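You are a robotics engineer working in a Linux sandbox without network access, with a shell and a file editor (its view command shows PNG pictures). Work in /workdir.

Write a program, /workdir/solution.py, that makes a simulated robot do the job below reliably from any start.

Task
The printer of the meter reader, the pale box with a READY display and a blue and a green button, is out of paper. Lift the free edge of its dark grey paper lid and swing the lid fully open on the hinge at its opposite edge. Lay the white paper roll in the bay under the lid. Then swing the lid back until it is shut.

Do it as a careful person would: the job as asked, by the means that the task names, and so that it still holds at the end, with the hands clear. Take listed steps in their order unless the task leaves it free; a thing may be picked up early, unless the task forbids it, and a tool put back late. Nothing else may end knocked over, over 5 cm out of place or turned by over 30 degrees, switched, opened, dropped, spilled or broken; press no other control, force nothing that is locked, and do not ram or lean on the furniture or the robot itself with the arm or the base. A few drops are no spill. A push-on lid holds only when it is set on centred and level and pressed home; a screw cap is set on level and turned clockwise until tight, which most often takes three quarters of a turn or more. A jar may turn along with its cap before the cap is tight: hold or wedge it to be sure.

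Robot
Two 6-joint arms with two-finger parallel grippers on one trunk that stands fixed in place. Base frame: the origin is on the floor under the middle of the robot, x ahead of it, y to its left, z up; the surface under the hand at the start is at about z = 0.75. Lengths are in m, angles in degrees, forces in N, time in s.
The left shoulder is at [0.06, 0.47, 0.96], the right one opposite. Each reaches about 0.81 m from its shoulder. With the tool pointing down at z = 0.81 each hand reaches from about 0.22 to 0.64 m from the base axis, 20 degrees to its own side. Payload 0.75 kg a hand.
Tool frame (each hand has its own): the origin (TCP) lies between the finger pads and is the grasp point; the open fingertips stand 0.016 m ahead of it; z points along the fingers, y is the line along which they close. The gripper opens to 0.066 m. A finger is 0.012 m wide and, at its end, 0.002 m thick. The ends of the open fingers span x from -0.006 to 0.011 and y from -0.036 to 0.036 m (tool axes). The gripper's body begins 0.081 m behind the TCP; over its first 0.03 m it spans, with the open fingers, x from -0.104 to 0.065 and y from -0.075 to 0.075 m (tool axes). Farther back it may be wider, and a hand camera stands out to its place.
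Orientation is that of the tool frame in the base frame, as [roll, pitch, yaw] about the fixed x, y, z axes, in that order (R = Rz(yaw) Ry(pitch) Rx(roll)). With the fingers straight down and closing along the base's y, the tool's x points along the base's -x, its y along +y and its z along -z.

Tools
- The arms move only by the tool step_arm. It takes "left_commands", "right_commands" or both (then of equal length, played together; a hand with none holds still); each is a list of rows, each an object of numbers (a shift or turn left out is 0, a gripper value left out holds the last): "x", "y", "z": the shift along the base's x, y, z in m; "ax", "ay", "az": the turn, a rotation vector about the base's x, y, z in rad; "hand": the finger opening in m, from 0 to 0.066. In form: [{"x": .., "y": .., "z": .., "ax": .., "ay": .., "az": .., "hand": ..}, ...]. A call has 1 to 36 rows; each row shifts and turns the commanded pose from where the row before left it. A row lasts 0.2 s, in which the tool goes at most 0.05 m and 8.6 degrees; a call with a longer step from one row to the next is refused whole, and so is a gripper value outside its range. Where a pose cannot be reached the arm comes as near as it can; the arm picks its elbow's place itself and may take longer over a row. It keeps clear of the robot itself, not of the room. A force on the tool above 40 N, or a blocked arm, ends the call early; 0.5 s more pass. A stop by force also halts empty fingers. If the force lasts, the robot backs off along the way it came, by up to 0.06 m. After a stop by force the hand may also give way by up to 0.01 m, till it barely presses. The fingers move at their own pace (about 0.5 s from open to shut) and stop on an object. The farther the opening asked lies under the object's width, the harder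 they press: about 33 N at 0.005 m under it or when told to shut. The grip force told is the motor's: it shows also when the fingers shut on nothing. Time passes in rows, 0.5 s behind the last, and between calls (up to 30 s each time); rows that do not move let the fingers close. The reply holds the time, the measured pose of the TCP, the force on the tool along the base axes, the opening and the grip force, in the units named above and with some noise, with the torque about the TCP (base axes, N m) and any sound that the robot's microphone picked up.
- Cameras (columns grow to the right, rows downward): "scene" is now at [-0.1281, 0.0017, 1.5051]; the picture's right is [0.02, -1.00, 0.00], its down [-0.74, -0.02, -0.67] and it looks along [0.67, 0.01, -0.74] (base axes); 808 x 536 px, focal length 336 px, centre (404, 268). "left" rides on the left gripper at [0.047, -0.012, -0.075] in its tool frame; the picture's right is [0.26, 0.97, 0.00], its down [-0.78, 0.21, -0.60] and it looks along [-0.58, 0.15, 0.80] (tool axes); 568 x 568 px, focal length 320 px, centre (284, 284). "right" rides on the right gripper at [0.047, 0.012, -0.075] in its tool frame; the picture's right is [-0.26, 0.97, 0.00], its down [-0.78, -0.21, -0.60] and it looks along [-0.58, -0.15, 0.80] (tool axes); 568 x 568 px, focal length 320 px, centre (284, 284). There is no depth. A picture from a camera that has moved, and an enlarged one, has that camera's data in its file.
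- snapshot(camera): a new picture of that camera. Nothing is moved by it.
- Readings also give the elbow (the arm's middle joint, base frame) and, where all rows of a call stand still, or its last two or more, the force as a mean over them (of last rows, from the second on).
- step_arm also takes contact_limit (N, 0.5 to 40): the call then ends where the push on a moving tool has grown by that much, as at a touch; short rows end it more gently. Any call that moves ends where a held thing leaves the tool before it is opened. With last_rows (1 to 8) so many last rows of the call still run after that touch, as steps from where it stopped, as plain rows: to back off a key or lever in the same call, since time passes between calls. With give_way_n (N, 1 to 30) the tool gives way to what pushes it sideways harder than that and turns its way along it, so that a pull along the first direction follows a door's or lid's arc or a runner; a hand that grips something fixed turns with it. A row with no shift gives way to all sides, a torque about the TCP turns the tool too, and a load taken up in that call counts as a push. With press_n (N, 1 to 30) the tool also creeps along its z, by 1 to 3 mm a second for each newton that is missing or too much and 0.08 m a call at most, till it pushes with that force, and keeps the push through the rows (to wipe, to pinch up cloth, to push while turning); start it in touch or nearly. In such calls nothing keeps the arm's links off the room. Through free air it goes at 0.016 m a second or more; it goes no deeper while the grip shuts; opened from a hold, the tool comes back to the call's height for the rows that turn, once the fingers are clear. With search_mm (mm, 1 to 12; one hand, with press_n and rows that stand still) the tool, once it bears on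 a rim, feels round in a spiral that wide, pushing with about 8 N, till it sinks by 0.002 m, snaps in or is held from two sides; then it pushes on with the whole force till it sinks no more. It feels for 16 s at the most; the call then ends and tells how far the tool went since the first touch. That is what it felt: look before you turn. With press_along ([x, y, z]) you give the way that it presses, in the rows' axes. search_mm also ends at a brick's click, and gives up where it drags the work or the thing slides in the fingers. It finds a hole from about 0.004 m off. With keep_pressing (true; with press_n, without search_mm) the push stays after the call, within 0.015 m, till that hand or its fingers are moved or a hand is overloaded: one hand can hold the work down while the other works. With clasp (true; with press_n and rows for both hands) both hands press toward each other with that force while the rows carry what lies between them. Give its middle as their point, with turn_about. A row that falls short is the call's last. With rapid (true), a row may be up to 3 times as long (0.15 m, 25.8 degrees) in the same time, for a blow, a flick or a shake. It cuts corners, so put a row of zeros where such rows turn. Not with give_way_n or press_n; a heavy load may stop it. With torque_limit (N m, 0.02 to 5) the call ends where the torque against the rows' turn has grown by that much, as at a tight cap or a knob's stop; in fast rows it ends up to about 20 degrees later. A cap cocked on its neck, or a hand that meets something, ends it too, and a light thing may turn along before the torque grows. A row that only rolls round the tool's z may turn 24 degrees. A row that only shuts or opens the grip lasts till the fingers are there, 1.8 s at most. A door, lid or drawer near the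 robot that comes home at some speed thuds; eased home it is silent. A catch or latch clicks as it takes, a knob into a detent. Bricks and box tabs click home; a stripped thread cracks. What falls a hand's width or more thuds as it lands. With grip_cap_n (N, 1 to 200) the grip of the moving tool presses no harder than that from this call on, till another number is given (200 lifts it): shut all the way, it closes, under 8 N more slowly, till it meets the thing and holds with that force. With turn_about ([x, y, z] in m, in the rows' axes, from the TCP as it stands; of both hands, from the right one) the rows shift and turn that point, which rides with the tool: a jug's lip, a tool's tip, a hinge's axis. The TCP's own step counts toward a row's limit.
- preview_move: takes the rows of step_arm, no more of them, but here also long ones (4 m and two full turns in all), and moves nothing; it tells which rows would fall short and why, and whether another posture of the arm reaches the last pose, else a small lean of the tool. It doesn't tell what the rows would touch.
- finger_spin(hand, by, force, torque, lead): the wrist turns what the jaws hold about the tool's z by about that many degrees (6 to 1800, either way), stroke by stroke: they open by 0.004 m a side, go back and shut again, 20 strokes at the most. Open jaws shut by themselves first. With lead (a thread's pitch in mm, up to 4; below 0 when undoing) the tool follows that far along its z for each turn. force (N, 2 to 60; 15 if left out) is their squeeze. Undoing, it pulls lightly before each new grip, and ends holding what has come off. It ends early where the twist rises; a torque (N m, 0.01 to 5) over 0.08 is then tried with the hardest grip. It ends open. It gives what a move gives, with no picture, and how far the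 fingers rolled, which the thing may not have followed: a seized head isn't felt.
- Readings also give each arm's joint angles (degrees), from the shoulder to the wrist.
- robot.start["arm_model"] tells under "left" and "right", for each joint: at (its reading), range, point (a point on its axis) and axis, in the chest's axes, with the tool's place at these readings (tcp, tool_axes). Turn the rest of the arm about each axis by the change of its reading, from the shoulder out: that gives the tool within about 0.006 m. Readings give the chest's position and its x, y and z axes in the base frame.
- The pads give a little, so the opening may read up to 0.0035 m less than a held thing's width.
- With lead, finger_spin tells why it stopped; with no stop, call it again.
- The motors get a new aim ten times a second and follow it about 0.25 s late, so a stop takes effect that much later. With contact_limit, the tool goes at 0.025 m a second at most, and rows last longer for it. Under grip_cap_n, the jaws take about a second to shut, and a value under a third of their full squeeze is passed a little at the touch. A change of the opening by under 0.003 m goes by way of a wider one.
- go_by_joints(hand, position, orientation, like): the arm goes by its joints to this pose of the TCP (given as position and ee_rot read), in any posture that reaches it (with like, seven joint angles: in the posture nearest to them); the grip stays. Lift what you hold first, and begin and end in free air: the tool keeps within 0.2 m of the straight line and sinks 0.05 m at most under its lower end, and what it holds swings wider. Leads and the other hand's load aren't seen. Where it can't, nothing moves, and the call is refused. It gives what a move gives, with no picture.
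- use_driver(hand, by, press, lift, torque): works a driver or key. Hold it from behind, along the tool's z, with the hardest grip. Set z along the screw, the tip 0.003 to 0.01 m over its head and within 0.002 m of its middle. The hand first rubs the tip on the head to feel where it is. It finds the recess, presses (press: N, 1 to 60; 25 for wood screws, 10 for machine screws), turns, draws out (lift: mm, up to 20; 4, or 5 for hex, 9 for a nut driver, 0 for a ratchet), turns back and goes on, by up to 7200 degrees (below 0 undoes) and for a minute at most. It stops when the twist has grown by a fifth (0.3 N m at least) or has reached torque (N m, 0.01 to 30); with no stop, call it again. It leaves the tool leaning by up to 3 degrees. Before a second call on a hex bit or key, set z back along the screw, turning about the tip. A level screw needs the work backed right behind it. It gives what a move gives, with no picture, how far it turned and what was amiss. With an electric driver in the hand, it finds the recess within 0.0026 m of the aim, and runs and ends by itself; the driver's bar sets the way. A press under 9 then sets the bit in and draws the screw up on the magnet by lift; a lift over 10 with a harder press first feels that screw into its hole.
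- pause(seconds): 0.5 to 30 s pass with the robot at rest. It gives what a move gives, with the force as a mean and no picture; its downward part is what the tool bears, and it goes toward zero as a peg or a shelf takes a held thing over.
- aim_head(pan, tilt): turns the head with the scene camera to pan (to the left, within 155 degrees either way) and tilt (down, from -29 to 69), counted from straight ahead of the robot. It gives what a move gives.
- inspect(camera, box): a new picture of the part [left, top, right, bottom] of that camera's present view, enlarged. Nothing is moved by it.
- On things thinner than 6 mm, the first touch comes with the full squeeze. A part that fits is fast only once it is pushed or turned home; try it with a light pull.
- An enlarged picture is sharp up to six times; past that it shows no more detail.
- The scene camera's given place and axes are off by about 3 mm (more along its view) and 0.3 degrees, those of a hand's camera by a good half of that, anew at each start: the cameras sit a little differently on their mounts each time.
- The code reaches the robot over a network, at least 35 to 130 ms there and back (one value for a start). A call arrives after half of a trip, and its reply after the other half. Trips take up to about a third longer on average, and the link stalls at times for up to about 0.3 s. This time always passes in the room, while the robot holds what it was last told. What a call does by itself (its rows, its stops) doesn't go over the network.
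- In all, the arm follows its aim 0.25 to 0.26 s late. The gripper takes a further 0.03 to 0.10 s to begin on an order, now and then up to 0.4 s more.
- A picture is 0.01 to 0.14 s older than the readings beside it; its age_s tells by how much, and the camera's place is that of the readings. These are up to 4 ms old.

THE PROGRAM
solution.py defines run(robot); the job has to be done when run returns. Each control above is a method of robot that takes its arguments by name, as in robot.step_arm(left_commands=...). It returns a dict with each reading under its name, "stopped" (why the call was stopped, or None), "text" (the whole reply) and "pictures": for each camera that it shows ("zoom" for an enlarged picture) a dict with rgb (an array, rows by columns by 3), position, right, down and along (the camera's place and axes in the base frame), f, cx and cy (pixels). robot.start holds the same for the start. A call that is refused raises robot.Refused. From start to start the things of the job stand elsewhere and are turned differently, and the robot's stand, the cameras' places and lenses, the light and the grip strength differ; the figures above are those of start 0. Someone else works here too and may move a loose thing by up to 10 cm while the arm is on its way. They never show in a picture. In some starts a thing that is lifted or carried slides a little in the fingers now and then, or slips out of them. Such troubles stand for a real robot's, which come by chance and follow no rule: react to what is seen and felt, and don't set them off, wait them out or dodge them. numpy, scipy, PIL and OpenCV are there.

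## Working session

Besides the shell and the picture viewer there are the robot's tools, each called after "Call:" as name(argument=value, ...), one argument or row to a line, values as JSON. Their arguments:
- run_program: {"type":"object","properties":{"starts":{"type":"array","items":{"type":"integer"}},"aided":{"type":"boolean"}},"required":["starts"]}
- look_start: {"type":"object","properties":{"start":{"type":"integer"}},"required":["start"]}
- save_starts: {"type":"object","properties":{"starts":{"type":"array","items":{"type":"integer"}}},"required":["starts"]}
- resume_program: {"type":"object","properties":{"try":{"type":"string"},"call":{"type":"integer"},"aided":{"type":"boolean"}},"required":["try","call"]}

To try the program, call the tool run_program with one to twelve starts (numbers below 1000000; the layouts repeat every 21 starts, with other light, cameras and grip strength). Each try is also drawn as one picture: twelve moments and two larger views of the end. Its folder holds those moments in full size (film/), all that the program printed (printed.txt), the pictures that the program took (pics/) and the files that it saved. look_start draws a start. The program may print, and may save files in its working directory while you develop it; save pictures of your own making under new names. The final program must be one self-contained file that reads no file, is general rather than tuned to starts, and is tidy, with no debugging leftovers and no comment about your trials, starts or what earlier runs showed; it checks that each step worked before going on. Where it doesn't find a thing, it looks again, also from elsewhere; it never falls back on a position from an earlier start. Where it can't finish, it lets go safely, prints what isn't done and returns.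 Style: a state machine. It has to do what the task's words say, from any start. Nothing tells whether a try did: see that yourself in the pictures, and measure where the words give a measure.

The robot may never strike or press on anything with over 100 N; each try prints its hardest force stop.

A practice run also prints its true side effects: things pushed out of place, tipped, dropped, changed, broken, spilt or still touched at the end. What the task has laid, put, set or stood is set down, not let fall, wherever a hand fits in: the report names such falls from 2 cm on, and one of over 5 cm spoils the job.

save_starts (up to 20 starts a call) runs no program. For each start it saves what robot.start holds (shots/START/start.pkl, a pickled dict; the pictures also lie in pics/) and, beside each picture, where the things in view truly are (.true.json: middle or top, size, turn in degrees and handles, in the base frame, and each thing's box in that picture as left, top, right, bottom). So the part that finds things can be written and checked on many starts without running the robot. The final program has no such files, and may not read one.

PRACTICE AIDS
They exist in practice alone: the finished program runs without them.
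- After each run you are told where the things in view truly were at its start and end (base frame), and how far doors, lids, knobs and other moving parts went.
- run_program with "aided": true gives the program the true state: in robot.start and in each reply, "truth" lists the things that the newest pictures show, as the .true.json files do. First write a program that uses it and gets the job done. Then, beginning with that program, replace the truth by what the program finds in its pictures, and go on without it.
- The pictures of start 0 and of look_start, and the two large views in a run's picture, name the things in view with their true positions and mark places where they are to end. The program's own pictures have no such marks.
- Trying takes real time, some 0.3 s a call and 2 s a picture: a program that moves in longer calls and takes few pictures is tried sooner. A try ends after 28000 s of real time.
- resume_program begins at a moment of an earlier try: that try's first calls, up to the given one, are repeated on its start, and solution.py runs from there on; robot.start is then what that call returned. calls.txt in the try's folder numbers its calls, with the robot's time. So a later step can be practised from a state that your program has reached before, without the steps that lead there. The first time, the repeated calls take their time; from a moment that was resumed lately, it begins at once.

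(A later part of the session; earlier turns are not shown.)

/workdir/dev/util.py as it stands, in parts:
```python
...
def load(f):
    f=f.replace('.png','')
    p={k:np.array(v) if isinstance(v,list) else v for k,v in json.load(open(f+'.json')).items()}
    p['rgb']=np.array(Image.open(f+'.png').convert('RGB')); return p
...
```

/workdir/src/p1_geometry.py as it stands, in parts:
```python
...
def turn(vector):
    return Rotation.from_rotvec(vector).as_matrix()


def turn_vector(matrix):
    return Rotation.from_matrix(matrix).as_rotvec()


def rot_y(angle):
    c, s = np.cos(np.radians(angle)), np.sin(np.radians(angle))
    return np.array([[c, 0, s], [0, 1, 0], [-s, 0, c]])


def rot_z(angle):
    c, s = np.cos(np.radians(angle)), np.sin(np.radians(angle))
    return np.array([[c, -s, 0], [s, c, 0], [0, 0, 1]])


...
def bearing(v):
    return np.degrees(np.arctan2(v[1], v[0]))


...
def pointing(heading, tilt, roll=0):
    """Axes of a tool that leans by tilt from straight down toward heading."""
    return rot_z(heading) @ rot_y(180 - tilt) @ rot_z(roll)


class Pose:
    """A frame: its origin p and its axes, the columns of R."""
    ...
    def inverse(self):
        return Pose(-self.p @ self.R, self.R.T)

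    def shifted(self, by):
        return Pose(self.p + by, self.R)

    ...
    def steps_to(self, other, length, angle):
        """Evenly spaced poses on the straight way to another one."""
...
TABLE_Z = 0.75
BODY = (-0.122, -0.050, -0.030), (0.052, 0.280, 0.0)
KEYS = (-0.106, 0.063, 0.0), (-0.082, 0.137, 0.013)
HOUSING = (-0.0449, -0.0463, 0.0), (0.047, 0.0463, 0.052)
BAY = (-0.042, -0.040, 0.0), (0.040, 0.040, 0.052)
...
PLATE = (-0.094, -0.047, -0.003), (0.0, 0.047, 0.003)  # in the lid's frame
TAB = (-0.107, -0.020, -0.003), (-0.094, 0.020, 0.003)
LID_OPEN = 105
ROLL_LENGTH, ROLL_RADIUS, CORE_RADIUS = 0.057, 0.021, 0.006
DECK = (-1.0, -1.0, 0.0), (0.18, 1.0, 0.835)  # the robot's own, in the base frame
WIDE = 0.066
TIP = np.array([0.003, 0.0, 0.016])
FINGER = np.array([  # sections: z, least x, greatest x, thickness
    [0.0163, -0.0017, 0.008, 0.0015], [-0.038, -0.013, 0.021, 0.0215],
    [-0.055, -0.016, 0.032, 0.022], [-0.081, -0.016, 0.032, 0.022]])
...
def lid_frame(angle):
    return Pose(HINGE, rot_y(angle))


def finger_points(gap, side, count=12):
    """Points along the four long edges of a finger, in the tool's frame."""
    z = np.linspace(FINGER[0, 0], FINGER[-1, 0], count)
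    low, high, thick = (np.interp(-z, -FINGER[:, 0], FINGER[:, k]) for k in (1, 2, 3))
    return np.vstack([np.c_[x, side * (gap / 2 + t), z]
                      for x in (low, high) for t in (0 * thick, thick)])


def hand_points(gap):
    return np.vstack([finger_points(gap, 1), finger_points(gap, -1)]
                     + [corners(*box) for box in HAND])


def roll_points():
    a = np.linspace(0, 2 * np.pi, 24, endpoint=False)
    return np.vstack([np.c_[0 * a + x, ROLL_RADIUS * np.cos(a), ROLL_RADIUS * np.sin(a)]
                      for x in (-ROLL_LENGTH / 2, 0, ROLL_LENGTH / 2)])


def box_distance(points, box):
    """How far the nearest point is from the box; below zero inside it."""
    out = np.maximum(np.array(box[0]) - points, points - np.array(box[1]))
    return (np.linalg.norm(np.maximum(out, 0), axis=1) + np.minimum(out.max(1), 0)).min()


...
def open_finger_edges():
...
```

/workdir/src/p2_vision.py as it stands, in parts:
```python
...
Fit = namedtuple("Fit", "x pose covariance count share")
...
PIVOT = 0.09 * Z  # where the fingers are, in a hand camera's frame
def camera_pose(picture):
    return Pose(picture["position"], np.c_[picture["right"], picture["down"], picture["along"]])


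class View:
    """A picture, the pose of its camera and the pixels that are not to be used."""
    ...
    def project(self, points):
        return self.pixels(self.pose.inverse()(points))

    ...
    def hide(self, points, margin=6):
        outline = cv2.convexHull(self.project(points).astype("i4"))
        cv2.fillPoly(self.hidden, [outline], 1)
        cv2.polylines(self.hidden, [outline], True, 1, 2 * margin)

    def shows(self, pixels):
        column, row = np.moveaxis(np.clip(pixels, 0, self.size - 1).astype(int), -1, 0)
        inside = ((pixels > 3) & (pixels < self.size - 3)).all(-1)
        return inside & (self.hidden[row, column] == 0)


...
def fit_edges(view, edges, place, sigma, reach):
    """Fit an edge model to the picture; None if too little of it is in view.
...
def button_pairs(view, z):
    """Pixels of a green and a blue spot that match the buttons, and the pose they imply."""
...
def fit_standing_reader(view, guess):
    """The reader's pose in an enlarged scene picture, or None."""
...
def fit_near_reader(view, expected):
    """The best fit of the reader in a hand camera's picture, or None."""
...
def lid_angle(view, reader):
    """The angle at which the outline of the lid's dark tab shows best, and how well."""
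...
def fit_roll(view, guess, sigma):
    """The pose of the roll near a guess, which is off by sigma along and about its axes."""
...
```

```bash
cd /workdir/src; cat > p3_arm.py <<'EOF'
# ----------------------------------------------------------------------- arm

SHOULDERS = {"left": np.array([0.06, 0.47, 0.96]), "right": np.array([0.06, -0.47, 0.96])}
UPPER_ARM, FOREARM, WRIST, ELBOW_SKEW = 0.30594, 0.3, 0.2, 11.31
# The range that plans use: short of the stops, of a straight elbow and of a straight wrist.
LOWEST = np.array([-170, -100, 26, -170, 8, -172])
HIGHEST = np.array([170, 68, 170, 170, 122, 172])
PLAY = np.array([0.22, 1.25, 0.45, 0.1, 0.25, 0.1])  # how far friction holds each joint back
SLOW, EASY, BRISK = 0.006, 0.015, 0.035  # length of a row


class Interrupted(Exception):
    """A move could not be planned or was stopped on its way."""


def forward(joints):
    """The tool's pose from the shoulder."""
    base, shoulder, elbow, twist, wrist, spin = joints
    upper = rot_z(base) @ rot_y(shoulder + ELBOW_SKEW)
    fore = rot_z(base) @ rot_y(shoulder + elbow)
    R = fore @ rot_z(twist) @ rot_y(wrist) @ rot_z(spin)
    return Pose(UPPER_ARM * upper[:, 2] + FOREARM * fore[:, 2] + WRIST * R[:, 2], R)


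def backward(pose):
    """The joint angles for a tool's pose from the shoulder; out of reach, a straight arm."""
    w = pose.p - WRIST * pose.R[:, 2]
    d = np.clip(np.linalg.norm(w), 0.02, UPPER_ARM + FOREARM - 1e-9)
    bend = np.arccos((d * d - UPPER_ARM ** 2 - FOREARM ** 2) / (2 * UPPER_ARM * FOREARM))
    lift = np.arccos((d * d + UPPER_ARM ** 2 - FOREARM ** 2) / (2 * d * UPPER_ARM))
    shoulder = np.degrees(np.arctan2(np.hypot(w[0], w[1]), w[2]) - lift) - ELBOW_SKEW
    elbow = np.degrees(bend) + ELBOW_SKEW
    M = (rot_z(bearing(w)) @ rot_y(shoulder + elbow)).T @ pose.R
    return np.array([bearing(w), shoulder, elbow, bearing(M[:, 2]),
                     np.degrees(np.arccos(np.clip(M[2, 2], -1, 1))), bearing(M[2] * [-1, 1, 1])])


class Arm:
    """One arm: where it truly is, and moves that make up for its soft joints.

    errors holds what the readings don't tell: six joint offsets, the lean of the
    robot's stand (two angles) and the turn of the hand camera on its mount.
    """

    def __init__(self, robot, side):
        self.robot, self.side = robot, side
        self.shoulder = Pose(SHOULDERS[side])
        self.errors = np.zeros(11)
        self.mount_shift = np.zeros(3)
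        self.droop = np.zeros(6)
        self.heading = np.zeros(6)
        self.read(robot.start)
        self.aim = self.reading
        self.goal = self.joints
        self.mount = self.reading.inverse() @ camera_pose(robot.start["pictures"][side])

    def read(self, reply):
        R = Rotation.from_euler("xyz", reply[self.side + "_ee_rot"], degrees=True).as_matrix()
        self.reading = Pose(reply[self.side + "_position"], R)
        self.joints = backward(self.shoulder.inverse() @ self.reading)
        self.gap = reply[self.side + "_finger_gap"]

    def stand(self, errors):
        return self.shoulder @ Pose(R=turn(np.radians(np.r_[errors[6:8], 0])))

    def tool(self, joints=None, errors=None):
        """The tool's true pose at these readings."""
        joints = self.joints if joints is None else joints
        errors = self.errors if errors is None else errors
        return self.stand(errors) @ forward(joints + errors[:6])

    def camera(self, joints, errors=None):
        errors = self.errors if errors is None else errors
        mount = Pose(R=turn(np.radians(errors[8:]))) @ self.mount.shifted(self.mount_shift)
        return self.tool(joints, errors) @ mount

    def solve(self, pose):
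        """The readings at which the tool truly has this pose."""
        return backward(self.stand(self.errors).inverse() @ pose) - self.errors[:6]

    def room(self, poses):
        """How far all joints stay inside their range, in degrees, along these poses."""
        path = np.array([self.solve(pose) for pose in poses])
        if np.abs(np.diff(path, axis=0)).max(initial=0) > 150:
            return -180
        return np.minimum(path - LOWEST, HIGHEST - path).min()

    def look(self):
        """A view from the hand camera with the fingers hidden, and the joints' readings."""
        picture = self.robot.snapshot(camera=self.side)["pictures"][self.side]
        joints = backward(self.shoulder.inverse() @ camera_pose(picture) @ self.mount.inverse())
        view = View(picture, self.camera(joints))
        for side in (-1, 1):
            points = finger_points(self.gap, side)
            view.hide(self.tool(joints)(points[points[:, 2] > -0.04]))
            view.hide(self.tool(joints)(points[(points[:, 2] < -0.03) & (points[:, 2] > -0.06)]))
        return view, joints

    def find_fingers(self, view):
        """Measure where the camera sits on its mount from the open fingers' outline."""
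        bare = View(dict(rgb=view.rgb, f=view.f, cx=view.centre[0], cy=view.centre[1]), view.pose)
        fit = fit_edges(bare, open_finger_edges(), lambda x: self.mount.shifted(x).inverse(),
                        [0.002] * 3, 18)
        return fit.x if fit and fit.share > 0.55 else None

    def send(self, rows, **options):
        for k in range(0, len(rows), 36):
            reply = self.robot.step_arm(**{self.side + "_commands": rows[k:k + 36]}, **options)
            self.read(reply)
            if reply["stopped"]:
                self.aim = self.reading
                raise Interrupted(reply["stopped"])

    def grip(self, gap):
        self.send([{"hand": gap}])

    def follow(self, path, pace, gap=None, touching=False):
        """Go through these joint readings, leading each joint by its friction."""
        points = [self.joints]
        for target in path:
            a = points[-1]
            length = np.linalg.norm(forward(target).p - forward(a).p)
            n = int(np.ceil(max(length / pace, np.abs(target - a).max() / (250 * pace), 1e-6)))
            points += [a + (target - a) * k / n for k in range(1, n + 1)]
        aims, moved = [], np.zeros(6, bool)
        for a, b in zip(points, points[1:]):
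            moving = np.abs(b - a) > 0.04
            heading = np.where(moving, np.sign(b - a), self.heading)
            if (heading != self.heading)[:3].any() and not aims:
                aims.append(a - self.droop + PLAY * heading)
            aims.append(b - self.droop + PLAY * heading)
            self.heading, moved = heading, moved | moving
        rows = []
        for joints in aims:
            for pose in self.aim.steps_to(self.shoulder @ forward(joints), 0.048, 0.145):
                change = np.r_[pose.p - self.aim.p, turn_vector(pose.R @ self.aim.R.T)]
                rows.append(dict(zip(("x", "y", "z", "ax", "ay", "az"), change.tolist())))
                self.aim = pose
        if gap is not None:
            rows[0]["hand"] = gap
        self.goal = points[-1]
        self.send(rows)
        if not touching:
            miss = np.clip(self.joints - self.goal, -1.5, 1.5)
            self.droop += miss * moved * [1, 1, 1, 0.6, 0.8, 0.6]

    def move(self, poses, pace=EASY, **options):
        """Take the tool along straight lines through these poses."""
        way = [self.tool()]
        for pose in poses:
            way += way[-1].steps_to(pose, pace, 4 * pace)
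        if self.room(way) < -4:
            raise Interrupted("the way is out of the arm's range")
        self.follow([self.solve(pose) for pose in way[1:]], pace, **options)

    def miss(self):
        return np.linalg.norm(forward(self.joints).p - forward(self.goal).p)

    def settle(self, within=0.0015):
        for _ in range(4):
            if self.miss() > within:
                self.follow([self.goal], EASY)


EOF
cat > t2.py <<'EOF'
exec(open('p1_geometry.py').read()+open('p2_vision.py').read()+open('p3_arm.py').read())
import pickle,types
np.set_printoptions(precision=3,suppress=True,linewidth=170)
arm=Arm(types.SimpleNamespace(start=pickle.load(open('../shots/0/start.pkl','rb'))),'left')
RD={'0':Pose((.623,.065,.78)),'0+':Pose((.633,.06,.78)),'19':Pose((.623,.165,.78)),'13':Pose((.394,.486,.78),rot_z(45))}
def lidp(a,u,n,y=0): return lid_frame(a)([-u,y,n])
def tip(p,R): return Pose(p-R@TIP,R)
def show(name,f,opts):
    print(name)
    for o in opts:
        print('  ',o,end=' ')
        for k,rd in RD.items():
            P=[rd@p for p in f(*o)]; print(k,'%.0f'%arm.room(P),end=' ')
            if k in('0','13'): print(arm.solve(P[0]).round().astype(int).tolist(),arm.solve(P[-1]).round().astype(int).tolist(),end=' ')
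        print()
show('open',lambda h,t:[tip(p,pointing(h,t)) for p in [(-.09,0,.041),(-.052,0,.041),lidp(40,.08,-.003),lidp(106.5,.08,-.003)]],[(0,72),(-8,70),(-15,70),(-8,62),(-20,60),(0,58),(15,60),(15,70),(-20,70)])
show('shut',lambda h,t,h2,t2:[tip(lidp(a,.085,n,y),pointing(np.interp(a,[0,105],[h2,h]),np.interp(a,[0,105],[t2,t]))) for a,n,y in [(105,.028,.08),(105,.028,.025),(70,.02,.02),(40,.012,.02),(0,0,.02)]],[(-55,72,-45,45),(-60,72,-45,45),(-60,65,-45,45),(-65,72,-50,45),(-60,50,-45,35),(-60,35,-45,25)])
def lay(th,ps):
    R=rot_y(-th)@pointing(-90,ps,180); return [Pose((.012,0,.046+d),R).shifted(-.45*d*X) for d in (.06,0)]
show('lay',lay,[(20,28),(22,25),(22,30),(25,25),(25,28),(25,32),(28,25),(30,20),(15,20),(10,25)])
def view(h,t,r,d,tx=-.03,ty=.10):
    R=pointing(h,t,r); c=Pose(R=R)@arm.mount; return [Pose(np.array([tx,ty,0])-d*c.R[:,2]-c.p,R)]
show('view',view,[(-30,30,180,.22),(-30,45,180,.22),(10,40,180,.22),(-70,40,180,.22),(-30,10,0,.24),(-30,25,90,.22),(-30,25,-90,.22),(20,25,0,.24),(-40,15,-40,.24)])
EOF
python3 t2.py
```

```text
open
   (0, 72) 0 5 [-56, 51, 83, 101, 54, -132] [-44, 63, 39, 76, 42, -88] 0+ 0 19 22 13 -3 [-57, 30, 145, 77, 73, -175] [-19, 9, 142, 104, 62, -151] 
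   (-8, 70) 0 11 [-54, 48, 90, 110, 46, -137] [-41, 57, 50, 78, 32, -89] 0+ 8 19 16 13 -7 [-57, 28, 151, 85, 70, -178] [-15, 5, 147, 115, 55, -153] 
   (-15, 70) 0 14 [-52, 46, 94, 122, 42, -145] [-39, 54, 56, 85, 23, -93] 0+ 11 19 9 13 -180 [-57, 28, 155, 94, 70, 177] [-10, 3, 150, 129, 51, -158] 
   (-8, 62) 0 10 [-53, 45, 88, 97, 39, -125] [-41, 58, 41, 55, 36, -66] 0+ 5 19 14 13 1 [-54, 20, 152, 85, 62, -171] [-12, 0, 144, 106, 44, -140] 
   (-20, 60) 0 12 [-49, 41, 94, 114, 27, -133] [-37, 54, 49, 40, 23, -46] 0+ 11 19 1 13 -4 [-51, 16, 160, 102, 59, -176] [-4, -5, 148, 126, 31, -146] 
   (0, 58) 0 -15 [-54, 47, 80, 80, 44, -113] [-42, 72, 11, 44, 56, -54] 0+ -15 19 22 13 9 [-51, 18, 147, 75, 61, -163] [-14, 1, 138, 89, 47, -130] 
   (15, 60) 0 -15 [-57, 55, 65, 70, 61, -110] [-45, 73, 11, 54, 68, -69] 0+ -15 19 14 13 12 [-50, 23, 137, 61, 68, -160] [-19, 9, 130, 76, 61, -132] 
   (15, 70) 0 -15 [-59, 58, 66, 81, 66, -119] [-46, 76, 11, 66, 64, -77] 0+ -15 19 14 13 6 [-53, 31, 135, 63, 76, -166] [-22, 14, 131, 85, 69, -143] 
   (-20, 70) 0 8 [-50, 44, 97, 132, 39, -151] [-37, 52, 59, 91, 16, -97] 0+ 8 19 5 13 -180 [-57, 28, 159, 101, 71, 173] [-6, 1, 152, 139, 49, -162] 
shut
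   (-55, 72, -45, 45) 0 7 [-16, 56, 54, -86, 37, 99] [-34, 42, 79, -29, 17, 36] 0+ 3 19 10 13 -7 [51, 7, 147, -109, 61, 155] [1, -7, 164, -177, 22, 179] 
   (-60, 72, -45, 45) 0 3 [-15, 59, 47, -81, 43, 95] [-34, 42, 79, -29, 17, 36] 0+ -6 19 10 13 -7 [53, 9, 144, -102, 64, 152] [1, -7, 164, -177, 22, 179] 
   (-60, 65, -45, 45) 0 -1 [-16, 59, 42, -65, 44, 80] [-34, 42, 79, -29, 17, 36] 0+ -15 19 10 13 -7 [50, 4, 142, -96, 56, 143] [1, -7, 164, -177, 22, 179] 
   (-65, 72, -50, 45) 0 -9 [-14, 64, 38, -76, 50, 90] [-32, 42, 78, -38, 20, 49] 0+ -15 19 8 13 4 [54, 11, 140, -95, 67, 150] [7, -7, 163, -158, 22, 168] 
   (-60, 50, -45, 35) 0 -15 [-18, 70, 11, -36, 62, 49] [-34, 45, 68, -11, 33, 18] 0+ -15 19 1 13 -6 [44, -2, 137, -75, 43, 117] [1, -10, 157, -164, 2, 165] 
   (-60, 35, -45, 25) 0 -15 [-20, 67, 11, -22, 74, 41] [-35, 51, 52, -5, 52, 12] 0+ -15 19 -15 13 6 [37, -3, 129, -44, 40, 83] [1, -8, 149, -2, 14, 2] 
lay
   (20, 28) 0 -2 [-33, 55, 41, -17, 54, -111] [-31, 69, 24, -17, 57, -111] 0+ -15 19 16 13 5 [8, -10, 146, -43, 16, -84] [12, 6, 145, -98, 13, -24] 
   (22, 25) 0 -0 [-34, 54, 42, -12, 53, -114] [-32, 68, 26, -12, 55, -113] 0+ -15 19 16 13 0 [5, -11, 146, -25, 14, -103] [9, 5, 145, -102, 8, -21] 
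   (22, 30) 0 3 [-32, 53, 46, -19, 49, -108] [-31, 65, 33, -20, 50, -106] 0+ -15 19 17 13 6 [8, -11, 147, -56, 14, -69] [12, 6, 146, -113, 16, -7] 
   (25, 25) 0 4 [-34, 52, 47, -10, 48, -114] [-33, 64, 35, -12, 48, -112] 0+ -7 19 18 13 0 [3, -11, 147, -20, 10, -108] [7, 5, 146, -134, 8, 10] 
   (25, 28) 0 5 [-33, 51, 49, -15, 45, -109] [-32, 63, 38, -17, 45, -107] 0+ -1 19 18 13 2 [5, -11, 148, -47, 10, -79] [10, 6, 147, -131, 13, 10] 
   (25, 32) 0 6 [-32, 50, 52, -23, 42, -103] [-31, 62, 41, -24, 42, -101] 0+ 1 19 18 13 5 [9, -11, 150, -77, 13, -47] [13, 7, 148, -128, 19, 10] 
   (28, 25) 0 6 [-35, 50, 51, -9, 42, -114] [-33, 62, 41, -10, 42, -111] 0+ 2 19 19 13 -180 [1, -11, 149, -7, 6, -121] [6, 5, 148, -159, 10, 36] 
   (30, 20) 0 6 [-37, 51, 50, 0, 44, -121] [-35, 62, 39, -1, 43, -119] 0+ 1 19 20 13 -180 [-3, -11, 147, 40, 11, -170] [2, 5, 147, 149, 8, 84] 
   (15, 20) 0 -15 [-34, 69, 11, -9, 77, -121] [-33, 74, 11, -10, 71, -119] 0+ -15 19 11 13 6 [5, -8, 140, -14, 25, -116] [8, 6, 139, -33, 14, -93] 
   (10, 25) 0 -15 [-32, 69, 11, -16, 78, -119] [-31, 75, 11, -17, 73, -116] 0+ -15 19 7 13 13 [10, -7, 139, -32, 29, -97] [13, 7, 138, -52, 21, -73] 
view
   (-30, 30, 180, 0.22) 0 -5 [-27, 41, 62, -2, 47, -177] [-27, 41, 62, -2, 47, -177] 0+ -5 19 10 13 6 [22, -25, 151, -9, 25, -166] [22, -25, 151, -9, 25, -166] 
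   (-30, 45, 180, 0.22) 0 1 [-27, 28, 90, -7, 16, -171] [-27, 28, 90, -7, 16, -171] 0+ 1 19 9 13 4 [28, -39, 166, -46, 13, -125] [28, -39, 166, -46, 13, -125] 
   (10, 40, 180, 0.22) 0 32 [-38, 36, 75, 40, 47, 110] [-38, 36, 75, 40, 47, 110] 0+ 30 19 28 13 14 [-12, -26, 156, 54, 47, 75] [-12, -26, 156, 54, 47, 75] 
   (-70, 40, 180, 0.22) 0 26 [-19, 42, 63, -38, 54, -112] [-19, 42, 63, -38, 54, -112] 0+ 23 19 31 13 21 [47, -17, 149, -55, 49, -70] [47, -17, 149, -55, 49, -70] 
   (-30, 10, 0, 0.24) 0 40 [-33, 28, 86, 1, 56, -3] [-33, 28, 86, 1, 56, -3] 0+ 38 19 43 13 9 [2, -41, 161, 3, 51, -14] [2, -41, 161, 3, 51, -14] 
   (-30, 25, 90, 0.22) 0 30 [-20, 32, 86, -7, 38, 105] [-20, 32, 86, -7, 38, 105] 0+ 31 19 29 13 9 [53, -27, 161, -32, 29, 154] [53, -27, 161, -32, 29, 154] 
   (-30, 25, -90, 0.22) 0 31 [-39, 37, 72, 5, 46, -102] [-39, 37, 72, 5, 46, -102] 0+ 29 19 30 13 16 [-14, -23, 154, 25, 29, -139] [-14, -23, 154, 25, 29, -139] 
   (20, 25, 0, 0.24) 0 26 [-50, 42, 70, 27, 62, -82] [-50, 42, 70, 27, 62, -82] 0+ 24 19 38 13 24 [-40, -5, 146, 32, 50, -128] [-40, -5, 146, 32, 50, -128] 
   (-40, 15, -40, 0.24) 0 39 [-36, 29, 85, -1, 51, -35] [-36, 29, 85, -1, 51, -35] 0+ 37 19 38 13 10 [-12, -38, 160, 6, 43, -61] [-12, -38, 160, 6, 43, -61] 
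```

```bash
cd /workdir/src; cat > p4_job.py <<'EOF'
# --------------------------------------------------------------------- plans

PARKED = np.array([0, -22, 106, 0, 96, 0])
LEAN = 28  # of the fingers along the held roll
GRIP_DEPTH = 0.004  # of the fingertips past the roll's widest part
RELEASE_GAP = 2 * ROLL_RADIUS + 0.003
# Hand camera views of the reader: heading, tilt and roll of the tool.
SURVEY = [(10, 40, 180), (-70, 40, 180), (-30, 25, -90), (20, 25, 0), (-30, 10, 0), (-30, 25, 90)]


def by_tip(point, R):
    return Pose(point - R @ TIP, R)


def on_lid(angle, radius, lift, side=0.0):
    return lid_frame(angle)([-radius, side, lift])


def opening_way(heading, tilt, beyond):
    """Under the tab, up, along the lid's underside to its stop, and back."""
    R = pointing(heading, tilt)
    tips = [(-0.085, 0, 0.041), (-0.053, 0, 0.041), (-0.053, 0, 0.062)]
    tips += [on_lid(a, np.interp(a, [15, 45], [0.092, 0.080]), -0.004)
             for a in np.linspace(15, LID_OPEN + beyond, 13)]
    tips.append(tips[-1] - 0.06 * R[:, 2])
    return [by_tip(np.array(tip), R) for tip in tips]


def shutting_way(heading, tilt, last_heading, last_tilt, beyond):
    """In from the side behind the lid, down on its back, and away."""
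    def at(angle, side):
        share = np.clip(angle / LID_OPEN, 0, 1)
        R = pointing(last_heading + share * (heading - last_heading),
                     last_tilt + share * (tilt - last_tilt))
        return by_tip(on_lid(angle, 0.075 + 0.010 * share, 0.005 + 0.020 * share, side), R)

    way = [at(LID_OPEN, 0.085).shifted([-0.03, 0, 0.015]), at(LID_OPEN, 0.07)]
    way += [at(a, 0.015 + 0.010 * max(a, 0) / LID_OPEN) for a in np.linspace(LID_OPEN, -beyond, 16)]
    return way + [way[-1].shifted([-0.02, 0.02, 0.06])]


def grasp_of(roll, flip, tilt):
    """The tool's pose on a lying roll: leaning along it, and tilted about it."""
    lean = np.radians(LEAN)
    along = np.array([np.cos(lean), 0, np.sin(lean)])
    up = np.cross(along, -Y)
    deepest = np.array([FINGER[0, 1], 0, FINGER[0, 0]])
    middle = deepest + GRIP_DEPTH * up + 0.001 * along
    R = rot_z(bearing(roll.R[:, 0]) + 90 + flip) @ rot_y(-tilt) @ pointing(-90, LEAN, 180)
    return Pose(roll.p - R @ middle, R)


def lean_of(held):
    axis = held.R[:, 0] * np.sign(held.R[0, 0])
    return np.degrees(np.arctan2(axis[2], axis[0]))


def laying_way(held, tilt):
    """Before the housing, over it and down as far as the fingers fit into the bay."""
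    R = rot_y(-tilt) @ pointing(-90, lean_of(held), 180)
    fingers = [finger_points(RELEASE_GAP, side, 100) for side in (-1, 1)]
    points = (np.vstack(fingers + [held(roll_points())]) - held.p) @ R.T
    low, high = np.array(BAY)
    for height in ROLL_RADIUS + np.arange(0.003, 0.0145, 0.0005):
        inside = points[points[:, 2] + height < high[2]]
        if (high - low - np.ptp(inside, axis=0))[:2].min() > 0.004:
            break
    place = np.r_[(low + high - inside.min(0) - inside.max(0))[:2] / 2, height]
    over = high[2] + ROLL_RADIUS + 0.012
    down = rot_y(-0.7 * tilt) @ Z
    middles = [(-0.16, 0, 0.045), (-0.085, 0, over), place + down * (over - height) / down[2],
               place + 0.015 * down, place]
    return [Pose(np.array(middle) - R @ held.p, R) for middle in middles]


# ------------------------------------------------------------- state machine

class Job:
    """Each state is a method that returns the name of the next one."""

    def __init__(self, robot):
        self.robot = robot
        self.arms = {side: Arm(robot, side) for side in SHOULDERS}
        self.arm = self.arms["left"]
        self.scene = None    # the scene camera's present view
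        self.seen = None     # the reader's pose according to that camera
        self.reader = None   # its pose according to the arm
        self.doubt = None    # covariance of the arm's errors and the reader's pose
        self.roll = None     # the roll's pose where it lies
        self.held = None     # its pose in the tool's frame while it is held
        self.lid = 0.0
        self.opened = self.laid = self.shut = False
        self.visits = Counter()

    # Looking with the scene camera

    def turn_head(self, pan, tilt):
        self.robot.aim_head(pan=float(pan), tilt=float(tilt))
        self.scene = View(self.robot.snapshot(camera="scene")["pictures"]["scene"])

    def zoom(self, point, radius):
        """An enlarged view that takes in the radius about the point."""
        def box():
            depth = self.scene.pose.inverse()(point)[2]
            half = radius * self.scene.f / depth * self.scene.size / self.scene.size[1]
            return self.scene.project(point) + np.array([-half, half])

        if not self.scene.shows(box()).all():
            ray = point - self.scene.pose.p
            self.turn_head(bearing(ray), min(65, -bearing([np.hypot(*ray[:2]), ray[2]])))
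        edges = np.clip(box(), 0, self.scene.size).ravel()
        reply = self.robot.inspect(camera="scene", box=[int(v) for v in edges])
        return View(reply["pictures"]["zoom"])

    def view_reader(self, guess):
        view = self.zoom(guess([-0.01, 0.09, 0.045]), 0.165)
        return view, fit_standing_reader(view, guess)

    def check_lid(self):
        """Take the arm out of sight and measure the lid's angle; None where that fails."""
        self.swing(PARKED)
        view, reader = self.view_reader(self.seen)
        if reader is None:
            return None
        self.seen = reader
        self.lid, score = lid_angle(view, reader)
        note('lid', self.lid, score)
        return self.lid if score > 0.35 else None

    # Looking with the hand camera

    def sight_reader(self, shift):
        """Take in a look at the reader, which may have shifted by about that much.

        Returns True if the look agrees with what was known, False if it shows that
        the reader has moved, and None if it shows nothing that can be trusted.
        """
        view, joints = self.arm.look()
        if self.held:
            view.hide((self.arm.tool(joints) @ self.held)(roll_points()), 10)
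        fit = fit_near_reader(view, self.reader)
        keep('reader', view, fit)
        if fit is None:
            return None
        noise = fit.covariance + np.diag([0.0005] * 3 + [0.002] * 3) ** 2
        whiten = np.linalg.inv(np.linalg.cholesky(noise))
        before = np.r_[self.arm.errors, self.reader.p, bearing(self.reader.R[:, 0])]
        for agrees, shift in ((True, shift), (False, 0.1)):
            drift = np.r_[np.zeros(11), shift, shift, 0.0002, 250 * shift]
            root = np.linalg.cholesky(self.doubt + np.diag(drift) ** 2)

            def misfit(u):
                x = before + root @ u
                expected = self.arm.camera(joints, x[:11]).inverse() @ Pose(x[11:14], rot_z(x[14]))
                gap = expected @ fit.pose.inverse()
                return np.r_[u, whiten @ np.r_[gap(PIVOT) - PIVOT, turn_vector(gap.R)]]

            best = least_squares(misfit, np.zeros(len(before)))
            note('sight', fit.count, fit.share, best.cost, (root @ best.x)[11:14] * 1e3)
            if best.cost < 12:
                x = before + root @ best.x
                self.doubt = root @ np.linalg.inv(best.jac.T @ best.jac) @ root.T
                self.arm.errors, self.reader = x[:11], Pose(x[11:14], rot_z(x[14]))
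                if self.arm.gap > WIDE - 0.001:
                    self.fingers.append(self.arm.find_fingers(view))
                return agrees
        return None

    def survey(self, looks, shift):
        """Look at the reader from several sides until that many looks agree."""
        agreed = 0
        for angles in SURVEY:
            R = pointing(*angles)
            camera = Pose(R=R) @ self.arm.mount
            pose = self.reader @ Pose([-0.03, 0.10, 0] - 0.22 * camera.R[:, 2] - camera.p, R)
            if self.arm.room([pose]) < 3:
                continue
            self.swing(self.arm.solve(pose), gap=WIDE)
            agrees = self.sight_reader(0.0002 if agreed else shift)
            if agrees is not None:
                agreed = agreed + 1 if agrees else 1
                looks = looks if agrees else max(looks, 2)
            if agreed >= looks:
                return True
        return False

    def sight_held_roll(self):
        """Measure how the roll sits in the fingers; False if it isn't there."""
        if not 0.030 < self.arm.gap < 0.048:
            return False
        view, joints = self.arm.look()
        tool = self.arm.tool(joints)
        fit = fit_roll(view, tool @ self.held, [0.003, 0.002, 0.003, 0.1, 0.05])
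        keep('held', view, fit)
        if fit and fit.share > 0.45:
            self.held = tool.inverse() @ fit.pose
        note('held', fit and (fit.count, fit.share), self.held.p * 1e3, lean_of(self.held), self.arm.gap)
        return True

    # Moving

    def clearance(self, pose, gap):
        """The least distance of the hand and what it holds from what is known to be there."""
        points = hand_points(gap)
        if self.held:
            points = np.vstack([points, self.held(roll_points())])
        points = pose(points)
        near = [box_distance(points, DECK)]
        if self.reader is None:
            return min(near + [points[:, 2].min() - TABLE_Z])
        local = self.reader.inverse()(points)
        near += [box_distance(local, box) for box in (BODY, KEYS, HOUSING)]
        near += [box_distance(lid_frame(self.lid).inverse()(local), box) for box in (PLATE, TAB)]
        return min(near + [local[:, 2].min() - BODY[0][2]])

    def swing(self, joints, gap=None, pace=BRISK):
        """Go to these joint readings, raising the arm on the way as far as need be."""
        start, share = self.arm.joints, np.linspace(0, 1, 25)[:, None]
        width = max(self.arm.gap, gap or 0)

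        def least(path):
            return min(self.clearance(self.arm.tool(q), width) for q in path)

        wanted = min(0.025, least([start, joints]) - 0.002)
        for lift in range(0, 31, 3):
            path = start + (joints - start) * np.clip((share - 0.1) / 0.8, 0, 1)
            path[:, 1] -= lift * np.minimum(1, 6 * np.minimum(share, 1 - share))[:, 0]
            if least(path) >= wanted:
                break
        corners_of_path = path[[0, 2, 4, 12, 20, 22, 24]] if lift else [joints]
        self.arm.follow(corners_of_path, pace, gap=gap)

    def easiest(self, ways, enough=6):
        """The first of these ways about the reader that leaves the joints enough room."""
        ways = [[self.reader @ pose for pose in way] for way in ways]
        return max(ways, key=lambda way: min(enough, self.arm.room(way)))

    # States

    def park(self):
        for arm in self.arms.values():
            arm.follow([PARKED], BRISK, gap=WIDE)
        return "find_reader"

    def find_reader(self):
        for pan in (10, 45, -35, 80, -70):
            self.turn_head(pan, 48)
            for _, guess in list(button_pairs(self.scene, TABLE_Z - BODY[0][2])):
                _, self.seen = self.view_reader(guess)
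                if self.seen:
                    return "calibrate"
        return "find_reader"

    def calibrate(self):
        self.reader = Pose(self.seen.p, rot_z(bearing(self.seen.R[:, 0])))
        self.doubt = np.diag([1, 0.7, 0.7, 3, 3, 5, 0.5, 0.5, 0.2, 0.2, 0.2,
                              0.015, 0.015, 0.005, 1.5]) ** 2
        self.fingers = []
        if not self.survey(4, 0.001):
            return "find_reader"
        shifts = [x for x in self.fingers if x is not None]
        note('fingers', np.array(shifts) * 1e3)
        note('cal', self.arm.errors, self.reader.p, self.seen.p)
        return "open_lid"

    def open_lid(self):
        beyond = 1.5 * self.visits["open_lid"]
        way = self.easiest([opening_way(*angles, beyond) for angles in (
            (-10, 70), (-15, 70), (-8, 62), (0, 60), (15, 60), (25, 60))])
        self.swing(self.arm.solve(way[0].shifted(0.02 * Z)), gap=0.0)
        self.arm.move(way[:1])
        self.arm.settle()
        self.arm.move(way[1:2], SLOW)
        note('hook', (self.reader.inverse() @ self.arm.tool())(TIP) * 1e3)
        self.arm.move(way[2:-3], 0.01)
        self.arm.move(way[-3:-1], SLOW, touching=True)
        note('top', (lid_frame(LID_OPEN).inverse() @ self.reader.inverse() @ self.arm.tool())(TIP) * 1e3)
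        self.lid = LID_OPEN
        self.arm.move(way[-1:])
        angle = self.check_lid()
        self.opened = angle is not None and angle > LID_OPEN - 3
        return "find_roll" if self.opened else "open_lid"

    def find_roll(self):
        self.roll = truth_roll(self)
        return "grasp"

    def grasp(self):
        def plan():
            options = []
            for flip in (0, 180):
                for tilt in (0, -10, 10, -20, 20):
                    pose = grasp_of(self.roll, flip, tilt)
                    way = [pose.shifted(-d * pose.R[:, 2]) for d in (0.09, 0.04, 0)]
                    free = min(self.clearance(p, WIDE) for p in way)
                    options.append((min(self.arm.room(way), 12) + 1000 * min(free, 0.012)
                                    - 0.02 * abs(tilt), way))
            return max(options, key=lambda option: option[0])[1]

        way = plan()
        self.swing(self.arm.solve(way[0]), gap=WIDE)
        for k in (1, 2):
            view, _ = self.arm.look()
            fit = fit_roll(view, self.roll, [0.005, 0.005, 0.002, 0.01, 0.1])
            keep('roll', view, fit)
            if fit and fit.share > .5:
                note('roll', fit.count, fit.share, (fit.pose.p - self.roll.p) * 1e3)
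                self.roll = fit.pose
            way = plan()
            self.arm.move(way[k - 1:k + 1][-1:], EASY if k == 1 else SLOW)
            self.arm.settle()
        self.arm.grip(0.0)
        self.held = self.arm.tool().inverse() @ self.roll
        note('grip', self.held.p * 1e3, self.arm.gap)
        self.arm.move([self.arm.tool().shifted(0.03 * Z)])
        return "lay" if self.sight_held_roll() else "find_roll"

    def lay(self):
        def plan():
            return self.easiest([laying_way(self.held, tilt) for tilt in range(18, 37, 2)], 3)

        self.swing(self.arm.solve(plan()[0]), pace=0.02)
        self.sight_reader(0.002)
        self.arm.move(plan()[1:3])
        self.sight_held_roll()
        self.sight_reader(0.002)
        way = plan()
        self.arm.move(way[3:4], 0.01)
        self.arm.settle()
        self.arm.move(way[4:], 0.004, touching=True)
        note('lay', (self.reader.inverse() @ self.arm.tool() @ self.held).p * 1e3, (self.reader.inverse() @ way[4] @ self.held).p * 1e3, self.arm.joints)
        probe(self)
        self.arm.grip(RELEASE_GAP)
        self.held = None
        self.arm.move([way[3], way[2].shifted(0.02 * Z)], SLOW, touching=True)
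        keep('bay', self.arm.look()[0], None)
        self.laid = True
        self.check_lid()
        return "shut_lid"

    def shut_lid(self):
        self.survey(1, 0.003)
        beyond = 3 * self.visits["shut_lid"]
        way = self.easiest([shutting_way(*angles, beyond) for angles in (
            (-55, 72, -45, 45), (-52, 76, -45, 45), (-65, 55, -60, 35), (-75, 45, -75, 30),
            (-60, 35, -45, 25))])
        self.swing(self.arm.solve(way[0]), gap=0.0)
        self.arm.move(way[1:2], 0.01)
        self.arm.move(way[2:-3], 0.01)
        self.arm.move(way[-3:-1], SLOW, touching=True)
        note('down', (self.reader.inverse() @ self.arm.tool())(TIP) * 1e3)
        self.lid = 0
        self.arm.move(way[-1:])
        angle = self.check_lid()
        self.shut = angle is not None and angle < 1
        return None if self.shut else "shut_lid"


def run(robot):
    job = Job(robot)
    state = "park"
    while state and job.visits[state] < 3:
        job.visits[state] += 1
        note('STATE', state)
        state = getattr(job, state)()
EOF
cat > p5_dev.py <<'EOF'


import pickle as _pk, traceback as _tb
np.set_printoptions(precision=2, suppress=True, linewidth=170)
_LOG=open('log.txt','w'); _KEEP=[]; _J=[]; _T={}
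def note(*a): print(*[round(float(v),3) if isinstance(v,(float,np.floating)) else v for v in a],file=_LOG,flush=True)
def keep(name,view,fit):
    j=_J[0]; P=lambda p:p and (p.p,p.R)
    _KEEP.append(dict(name=name,rgb=view.rgb,f=view.f,cx=view.centre[0],cy=view.centre[1],pose=P(view.pose),hidden=view.hidden,fit=fit and (P(fit.pose),fit.count,fit.share),reader=P(j.reader),seen=P(j.seen),roll=P(j.roll),held=P(j.held),tool=P(j.arm.tool()),truth=dict(_T)))
def truth_roll(j):
    j.turn_head(0,55); t=_T['printer paper roll']; r=Pose(t['centre'],rot_z(t['yaw']))
    keep('scene',j.scene,None); keep('rollzoom',j.zoom(r.p,.09),None)
    return r
def probe(j): pass
class _R:
    def __init__(s,r): s.r=r; s.start=r.start; s.Refused=r.Refused; s.n=0; s.grab(r.start)
    def grab(s,o):
        for t in o.get('truth') or []:
            if isinstance(t,dict): _T[t['name']]=t
    def __getattr__(s,n):
        def f(**k):
            s.n+=1; o=getattr(s.r,n)(**k); s.grab(o)
            if n=='step_arm':
                side='left' if 'left_commands' in k else 'right'
                extra=[l for l in o['text'].split('\n') if any(w in l for w in('sound','hear','short'))]
                note('   #%d'%s.n,side[0],len(k[side+'_commands']),'t',o['time_s'],'F',o[side+'_wrist_force'],'gap',o[side+'_finger_gap'],o['stopped'] or '',extra or '')
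            return o
        return f
_init=Job.__init__
def _i(s,r): _J.append(s); _init(s,r)
Job.__init__=_i
_vr=Job.view_reader
def _v(s,g):
    v,r=_vr(s,g); keep('zoom',v,r and Fit(0,r,0,0,0)); note('truth lid',(_T.get('paper lid') or {}).get('now')); return v,r
Job.view_reader=_v
_fo=Arm.follow
def _f(s,*a,**k):
    _fo(s,*a,**k); note('      miss',(forward(s.joints).p-forward(s.goal).p)*1e3,'a',s.joints.round().astype(int).tolist(),'droop',s.droop.round(1).tolist())
Arm.follow=_f
_run=run
def run(robot):
    try: _run(_R(robot))
    except Exception: print(_tb.format_exc()[-600:])
    _pk.dump(_KEEP,open('keep.pkl','wb'))
EOF
cat > build.sh <<'EOF'
cd /workdir/src; cat p1_geometry.py p2_vision.py p3_arm.py p4_job.py > lib.py; cat lib.py p5_dev.py > ../solution.py
EOF
sh build.sh; python3 - <<'EOF'
exec(open('lib.py').read())
import pickle,types
np.set_printoptions(precision=3,suppress=True,linewidth=170)
print(forward(PARKED).p+SHOULDERS['left'],forward(PARKED).R[:,2])
g=grasp_of(Pose((0,0,0),rot_z(90)),0,0); h=g.inverse()@Pose((0,0,0),rot_z(90)); print(g.p,g.R,h.p,h.R[:,0],lean_of(h)); print(g(finger_points(.042,1))[:,2].min())
for t in (18,22,26,30): print(t,[(p@h).p for p in laying_way(h,t)][-3:])
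EOF
```

```text
[0.302 0.47  1.092] [-0.  0. -1.]
[-0.    -0.007  0.011] [[-0.     1.     0.   ]
 [ 0.883  0.     0.469]
 [ 0.469  0.    -0.883]] [0.001 0.    0.013] [0.883 0.    0.469] 27.999999999999996
-0.003999999999999998
18 [array([-0.001, -0.003,  0.085]), array([ 0.008, -0.003,  0.046]), array([ 0.012, -0.003,  0.031])]
22 [array([-0.001, -0.003,  0.085]), array([ 0.009, -0.003,  0.048]), array([ 0.013, -0.003,  0.034])]
26 [array([-0.001, -0.005,  0.085]), array([ 0.011, -0.005,  0.049]), array([ 0.016, -0.005,  0.035])]
30 [array([-0.001, -0.006,  0.085]), array([ 0.013, -0.006,  0.049]), array([ 0.018, -0.006,  0.035])]
```

Call:
run_program(
  starts=[0,4],
  aided=true,
)

```text
start 0: the program ran to its end; ended at 89 s after 50 calls; force stops 1, the hardest at 40 N; side effects: none; picture: runs/009_start0/film.png
truly, at the start (base frame, m): paper lid middle [0.62, 0.065, 0.835], turned to -0.0 degrees (shut 0.0, open 105.0); printer paper roll middle [0.274, -0.033, 0.771], turned -132.0 degrees; bench scale tare button middle [0.504, -0.15, 0.769], slid to -0.0 (shut 0.0, open 0.002); ultrasonic water meter middle [0.538, -0.307, 0.803], turned -90.0 degrees; bench scale middle [0.59, -0.095, 0.759], turned -90.0 degrees; read button middle [0.529, 0.19, 0.788], slid to -0.0 (shut 0.0, open 0.004); print button middle [0.529, 0.14, 0.788], slid to -0.0 (shut 0.0, open 0.004); tester clamp lever middle [0.55, 0.44, 0.846], turned to 0.0 degrees (shut 0.0, open 90.0); meter reader middle [0.588, 0.18, 0.791], turned -90.0 degrees; ultrasonic water meter middle [0.66, -0.307, 0.803], turned -90.0 degrees
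truly, at the end (base frame, m): paper lid middle [0.683, 0.065, 0.883], turned to 104.8 degrees (shut 0.0, open 105.0); printer paper roll middle [0.642, 0.056, 0.801], turned -90.0 degrees; paper roll bay top [0.623, 0.065, 0.78], turned -90.0 degrees; meter reader middle [0.587, 0.18, 0.791], turned -90.0 degrees; print button middle [0.529, 0.14, 0.788], slid to -0.0 (shut 0.0, open 0.004); read button middle [0.529, 0.19, 0.788], slid to -0.0 (shut 0.0, open 0.004); test record pad middle [0.8, 0.055, 0.754], turned -90.0 degrees; bench scale middle [0.59, -0.095, 0.759], turned -90.0 degrees; ink pad middle [0.765, -0.065, 0.756], turned -90.0 degrees; scrap dish middle [0.755, 0.285, 0.763], turned -90.0 degrees; meter reader cord middle [0.855, 0.186, 0.772]; worn fibre washer middle [0.739, 0.294, 0.755], turned -90.0 degrees; passed stamp middle [0.93, 0.04, 0.786], turned -90.0 degrees; strainer basket middle [0.9, -0.075, 0.795], turned -90.0 degrees; sponge middle [0.79, -0.2, 0.766]; meter reader plug middle [0.972, 0.18, 0.9], turned -90.0 degrees
truly, parts that move: paper lid turns from 0 (shut) to 105 (open) degrees: -0 at the start, -0 to 105 on the way, 104.8 at the end; bench scale tare button slides from 0 (shut) to 2 (open) mm: -0 at the start, -0 to -0 on the way, -0 at the end; read button slides from 0 (shut) to 4 (open) mm: -0 at the start, -0 to -0 on the way, -0 at the end; print button slides from 0 (shut) to 4 (open) mm: -0 at the start, -0 to -0 on the way, -0 at the end; tester clamp lever turns from 0 (shut) to 90 (open) degrees: 0 at the start, 0 to 0 on the way, 0 at the end; tester clamp ram slides from 0 (shut) to 17 (open) mm: 0 at the start, 0 to 0 on the way, 0 at the end; hand pump lever turns from 0 (shut) to 35 (open) degrees: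 -0 at the start, -0 to -0 on the way, -0 at the end; spare meter lid turns from 0 (shut) to 265 (open) degrees: -0 at the start, -0 to -0 on the way, -0 at the end
^^^^^^^^^^^^^^^^^^^^^^^^^^^^^^^^^^^^^^
  File "solution.py", line 1028, in _f
    _fo(s,*a,**k); note('      miss',(forward(s.joints).p-forward(s.goal).p)*1e3,'a',s.joints.round().astype(int).tolist(),'droop',s.droop.round(1).tolist())
    ~~~^^^^^^^^^^
  File "solution.py", line 603, in follow
    self.send(rows)
    ~~~~~~~~~^^^^^^
  File "solution.py", line 573, in send
    raise Interrupted(reply["stopped"])
<run_path>.Interrupted: stopped in row 3 (left hand): the force on the tool passed its limit at 40 N (the readings are from after the stop); the commanded pose is now the measured one

start 4: the program ran to its end; ended at 78 s after 42 calls; force stops 1, the hardest at 40 N; side effects: meter reader is still touched; paper roll is still touched; picture: runs/009_start4/film.png
truly, at the start (base frame, m): paper lid middle [0.62, 0.065, 0.835], turned to -0.0 degrees (shut 0.0, open 105.0); printer paper roll middle [0.325, 0.08, 0.771], turned -162.0 degrees; read button middle [0.529, 0.19, 0.788], slid to -0.0 (shut 0.0, open 0.004); print button middle [0.529, 0.14, 0.788], slid to -0.0 (shut 0.0, open 0.004); bench scale tare button middle [0.504, -0.15, 0.769], slid to -0.0 (shut 0.0, open 0.002); tester clamp lever middle [0.55, 0.44, 0.846], turned to 0.0 degrees (shut 0.0, open 90.0); meter reader middle [0.588, 0.18, 0.791], turned -90.0 degrees
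truly, at the end (base frame, m): paper lid middle [0.683, 0.065, 0.883], turned to 105.0 degrees (shut 0.0, open 105.0); printer paper roll middle [0.639, 0.054, 0.827], turned -90.0 degrees; paper roll bay top [0.623, 0.065, 0.78], turned -90.0 degrees; meter reader middle [0.588, 0.18, 0.791], turned -90.0 degrees; print button middle [0.529, 0.14, 0.788], slid to -0.0 (shut 0.0, open 0.004); read button middle [0.529, 0.19, 0.788], slid to -0.0 (shut 0.0, open 0.004); bench scale middle [0.59, -0.095, 0.759], turned -90.0 degrees; test record pad middle [0.8, 0.055, 0.754], turned -90.0 degrees; ink pad middle [0.765, -0.065, 0.756], turned -90.0 degrees; worn fibre washer middle [0.755, 0.267, 0.755], turned -90.0 degrees; bench scale tare button middle [0.504, -0.15, 0.769], slid to -0.0 (shut 0.0, open 0.002); meter reader cord middle [0.855, 0.186, 0.772]; scrap dish middle [0.755, 0.285, 0.763], turned -90.0 degrees; worn fibre washer middle [0.739, 0.294, 0.755], turned -90.0 degrees; worn fibre washer middle [0.771, 0.294, 0.755], turned -90.0 degrees; passed stamp middle [0.93, 0.04, 0.786], turned -90.0 degrees
truly, parts that move: paper lid turns from 0 (shut) to 105 (open) degrees: -0 at the start, -0 to 105 on the way, 105 at the end; read button slides from 0 (shut) to 4 (open) mm: -0 at the start, -0 to -0 on the way, -0 at the end; print button slides from 0 (shut) to 4 (open) mm: -0 at the start, -0 to -0 on the way, -0 at the end; bench scale tare button slides from 0 (shut) to 2 (open) mm: -0 at the start, -0 to -0 on the way, -0 at the end; tester clamp lever turns from 0 (shut) to 90 (open) degrees: 0 at the start, 0 to 0 on the way, 0 at the end; tester clamp ram slides from 0 (shut) to 17 (open) mm: 0 at the start, 0 to 0 on the way, 0 at the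 end; hand pump lever turns from 0 (shut) to 35 (open) degrees: -0 at the start, -0 to -0 on the way, -0 at the end; spare meter lid turns from 0 (shut) to 265 (open) degrees: -0 at the start, -0 to -0 on the way, -0 at the end
^^^^^^^^^^^^^^^^^^^^^^^^^^^^^^^^^^^^^^
  File "solution.py", line 1028, in _f
    _fo(s,*a,**k); note('      miss',(forward(s.joints).p-forward(s.goal).p)*1e3,'a',s.joints.round().astype(int).tolist(),'droop',s.droop.round(1).tolist())
    ~~~^^^^^^^^^^
  File "solution.py", line 603, in follow
    self.send(rows)
    ~~~~~~~~~^^^^^^
  File "solution.py", line 573, in send
    raise Interrupted(reply["stopped"])
<run_path>.Interrupted: stopped in row 5 (left hand): the force on the tool passed its limit at 40 N (the readings are from after the stop); the commanded pose is now the measured one
```

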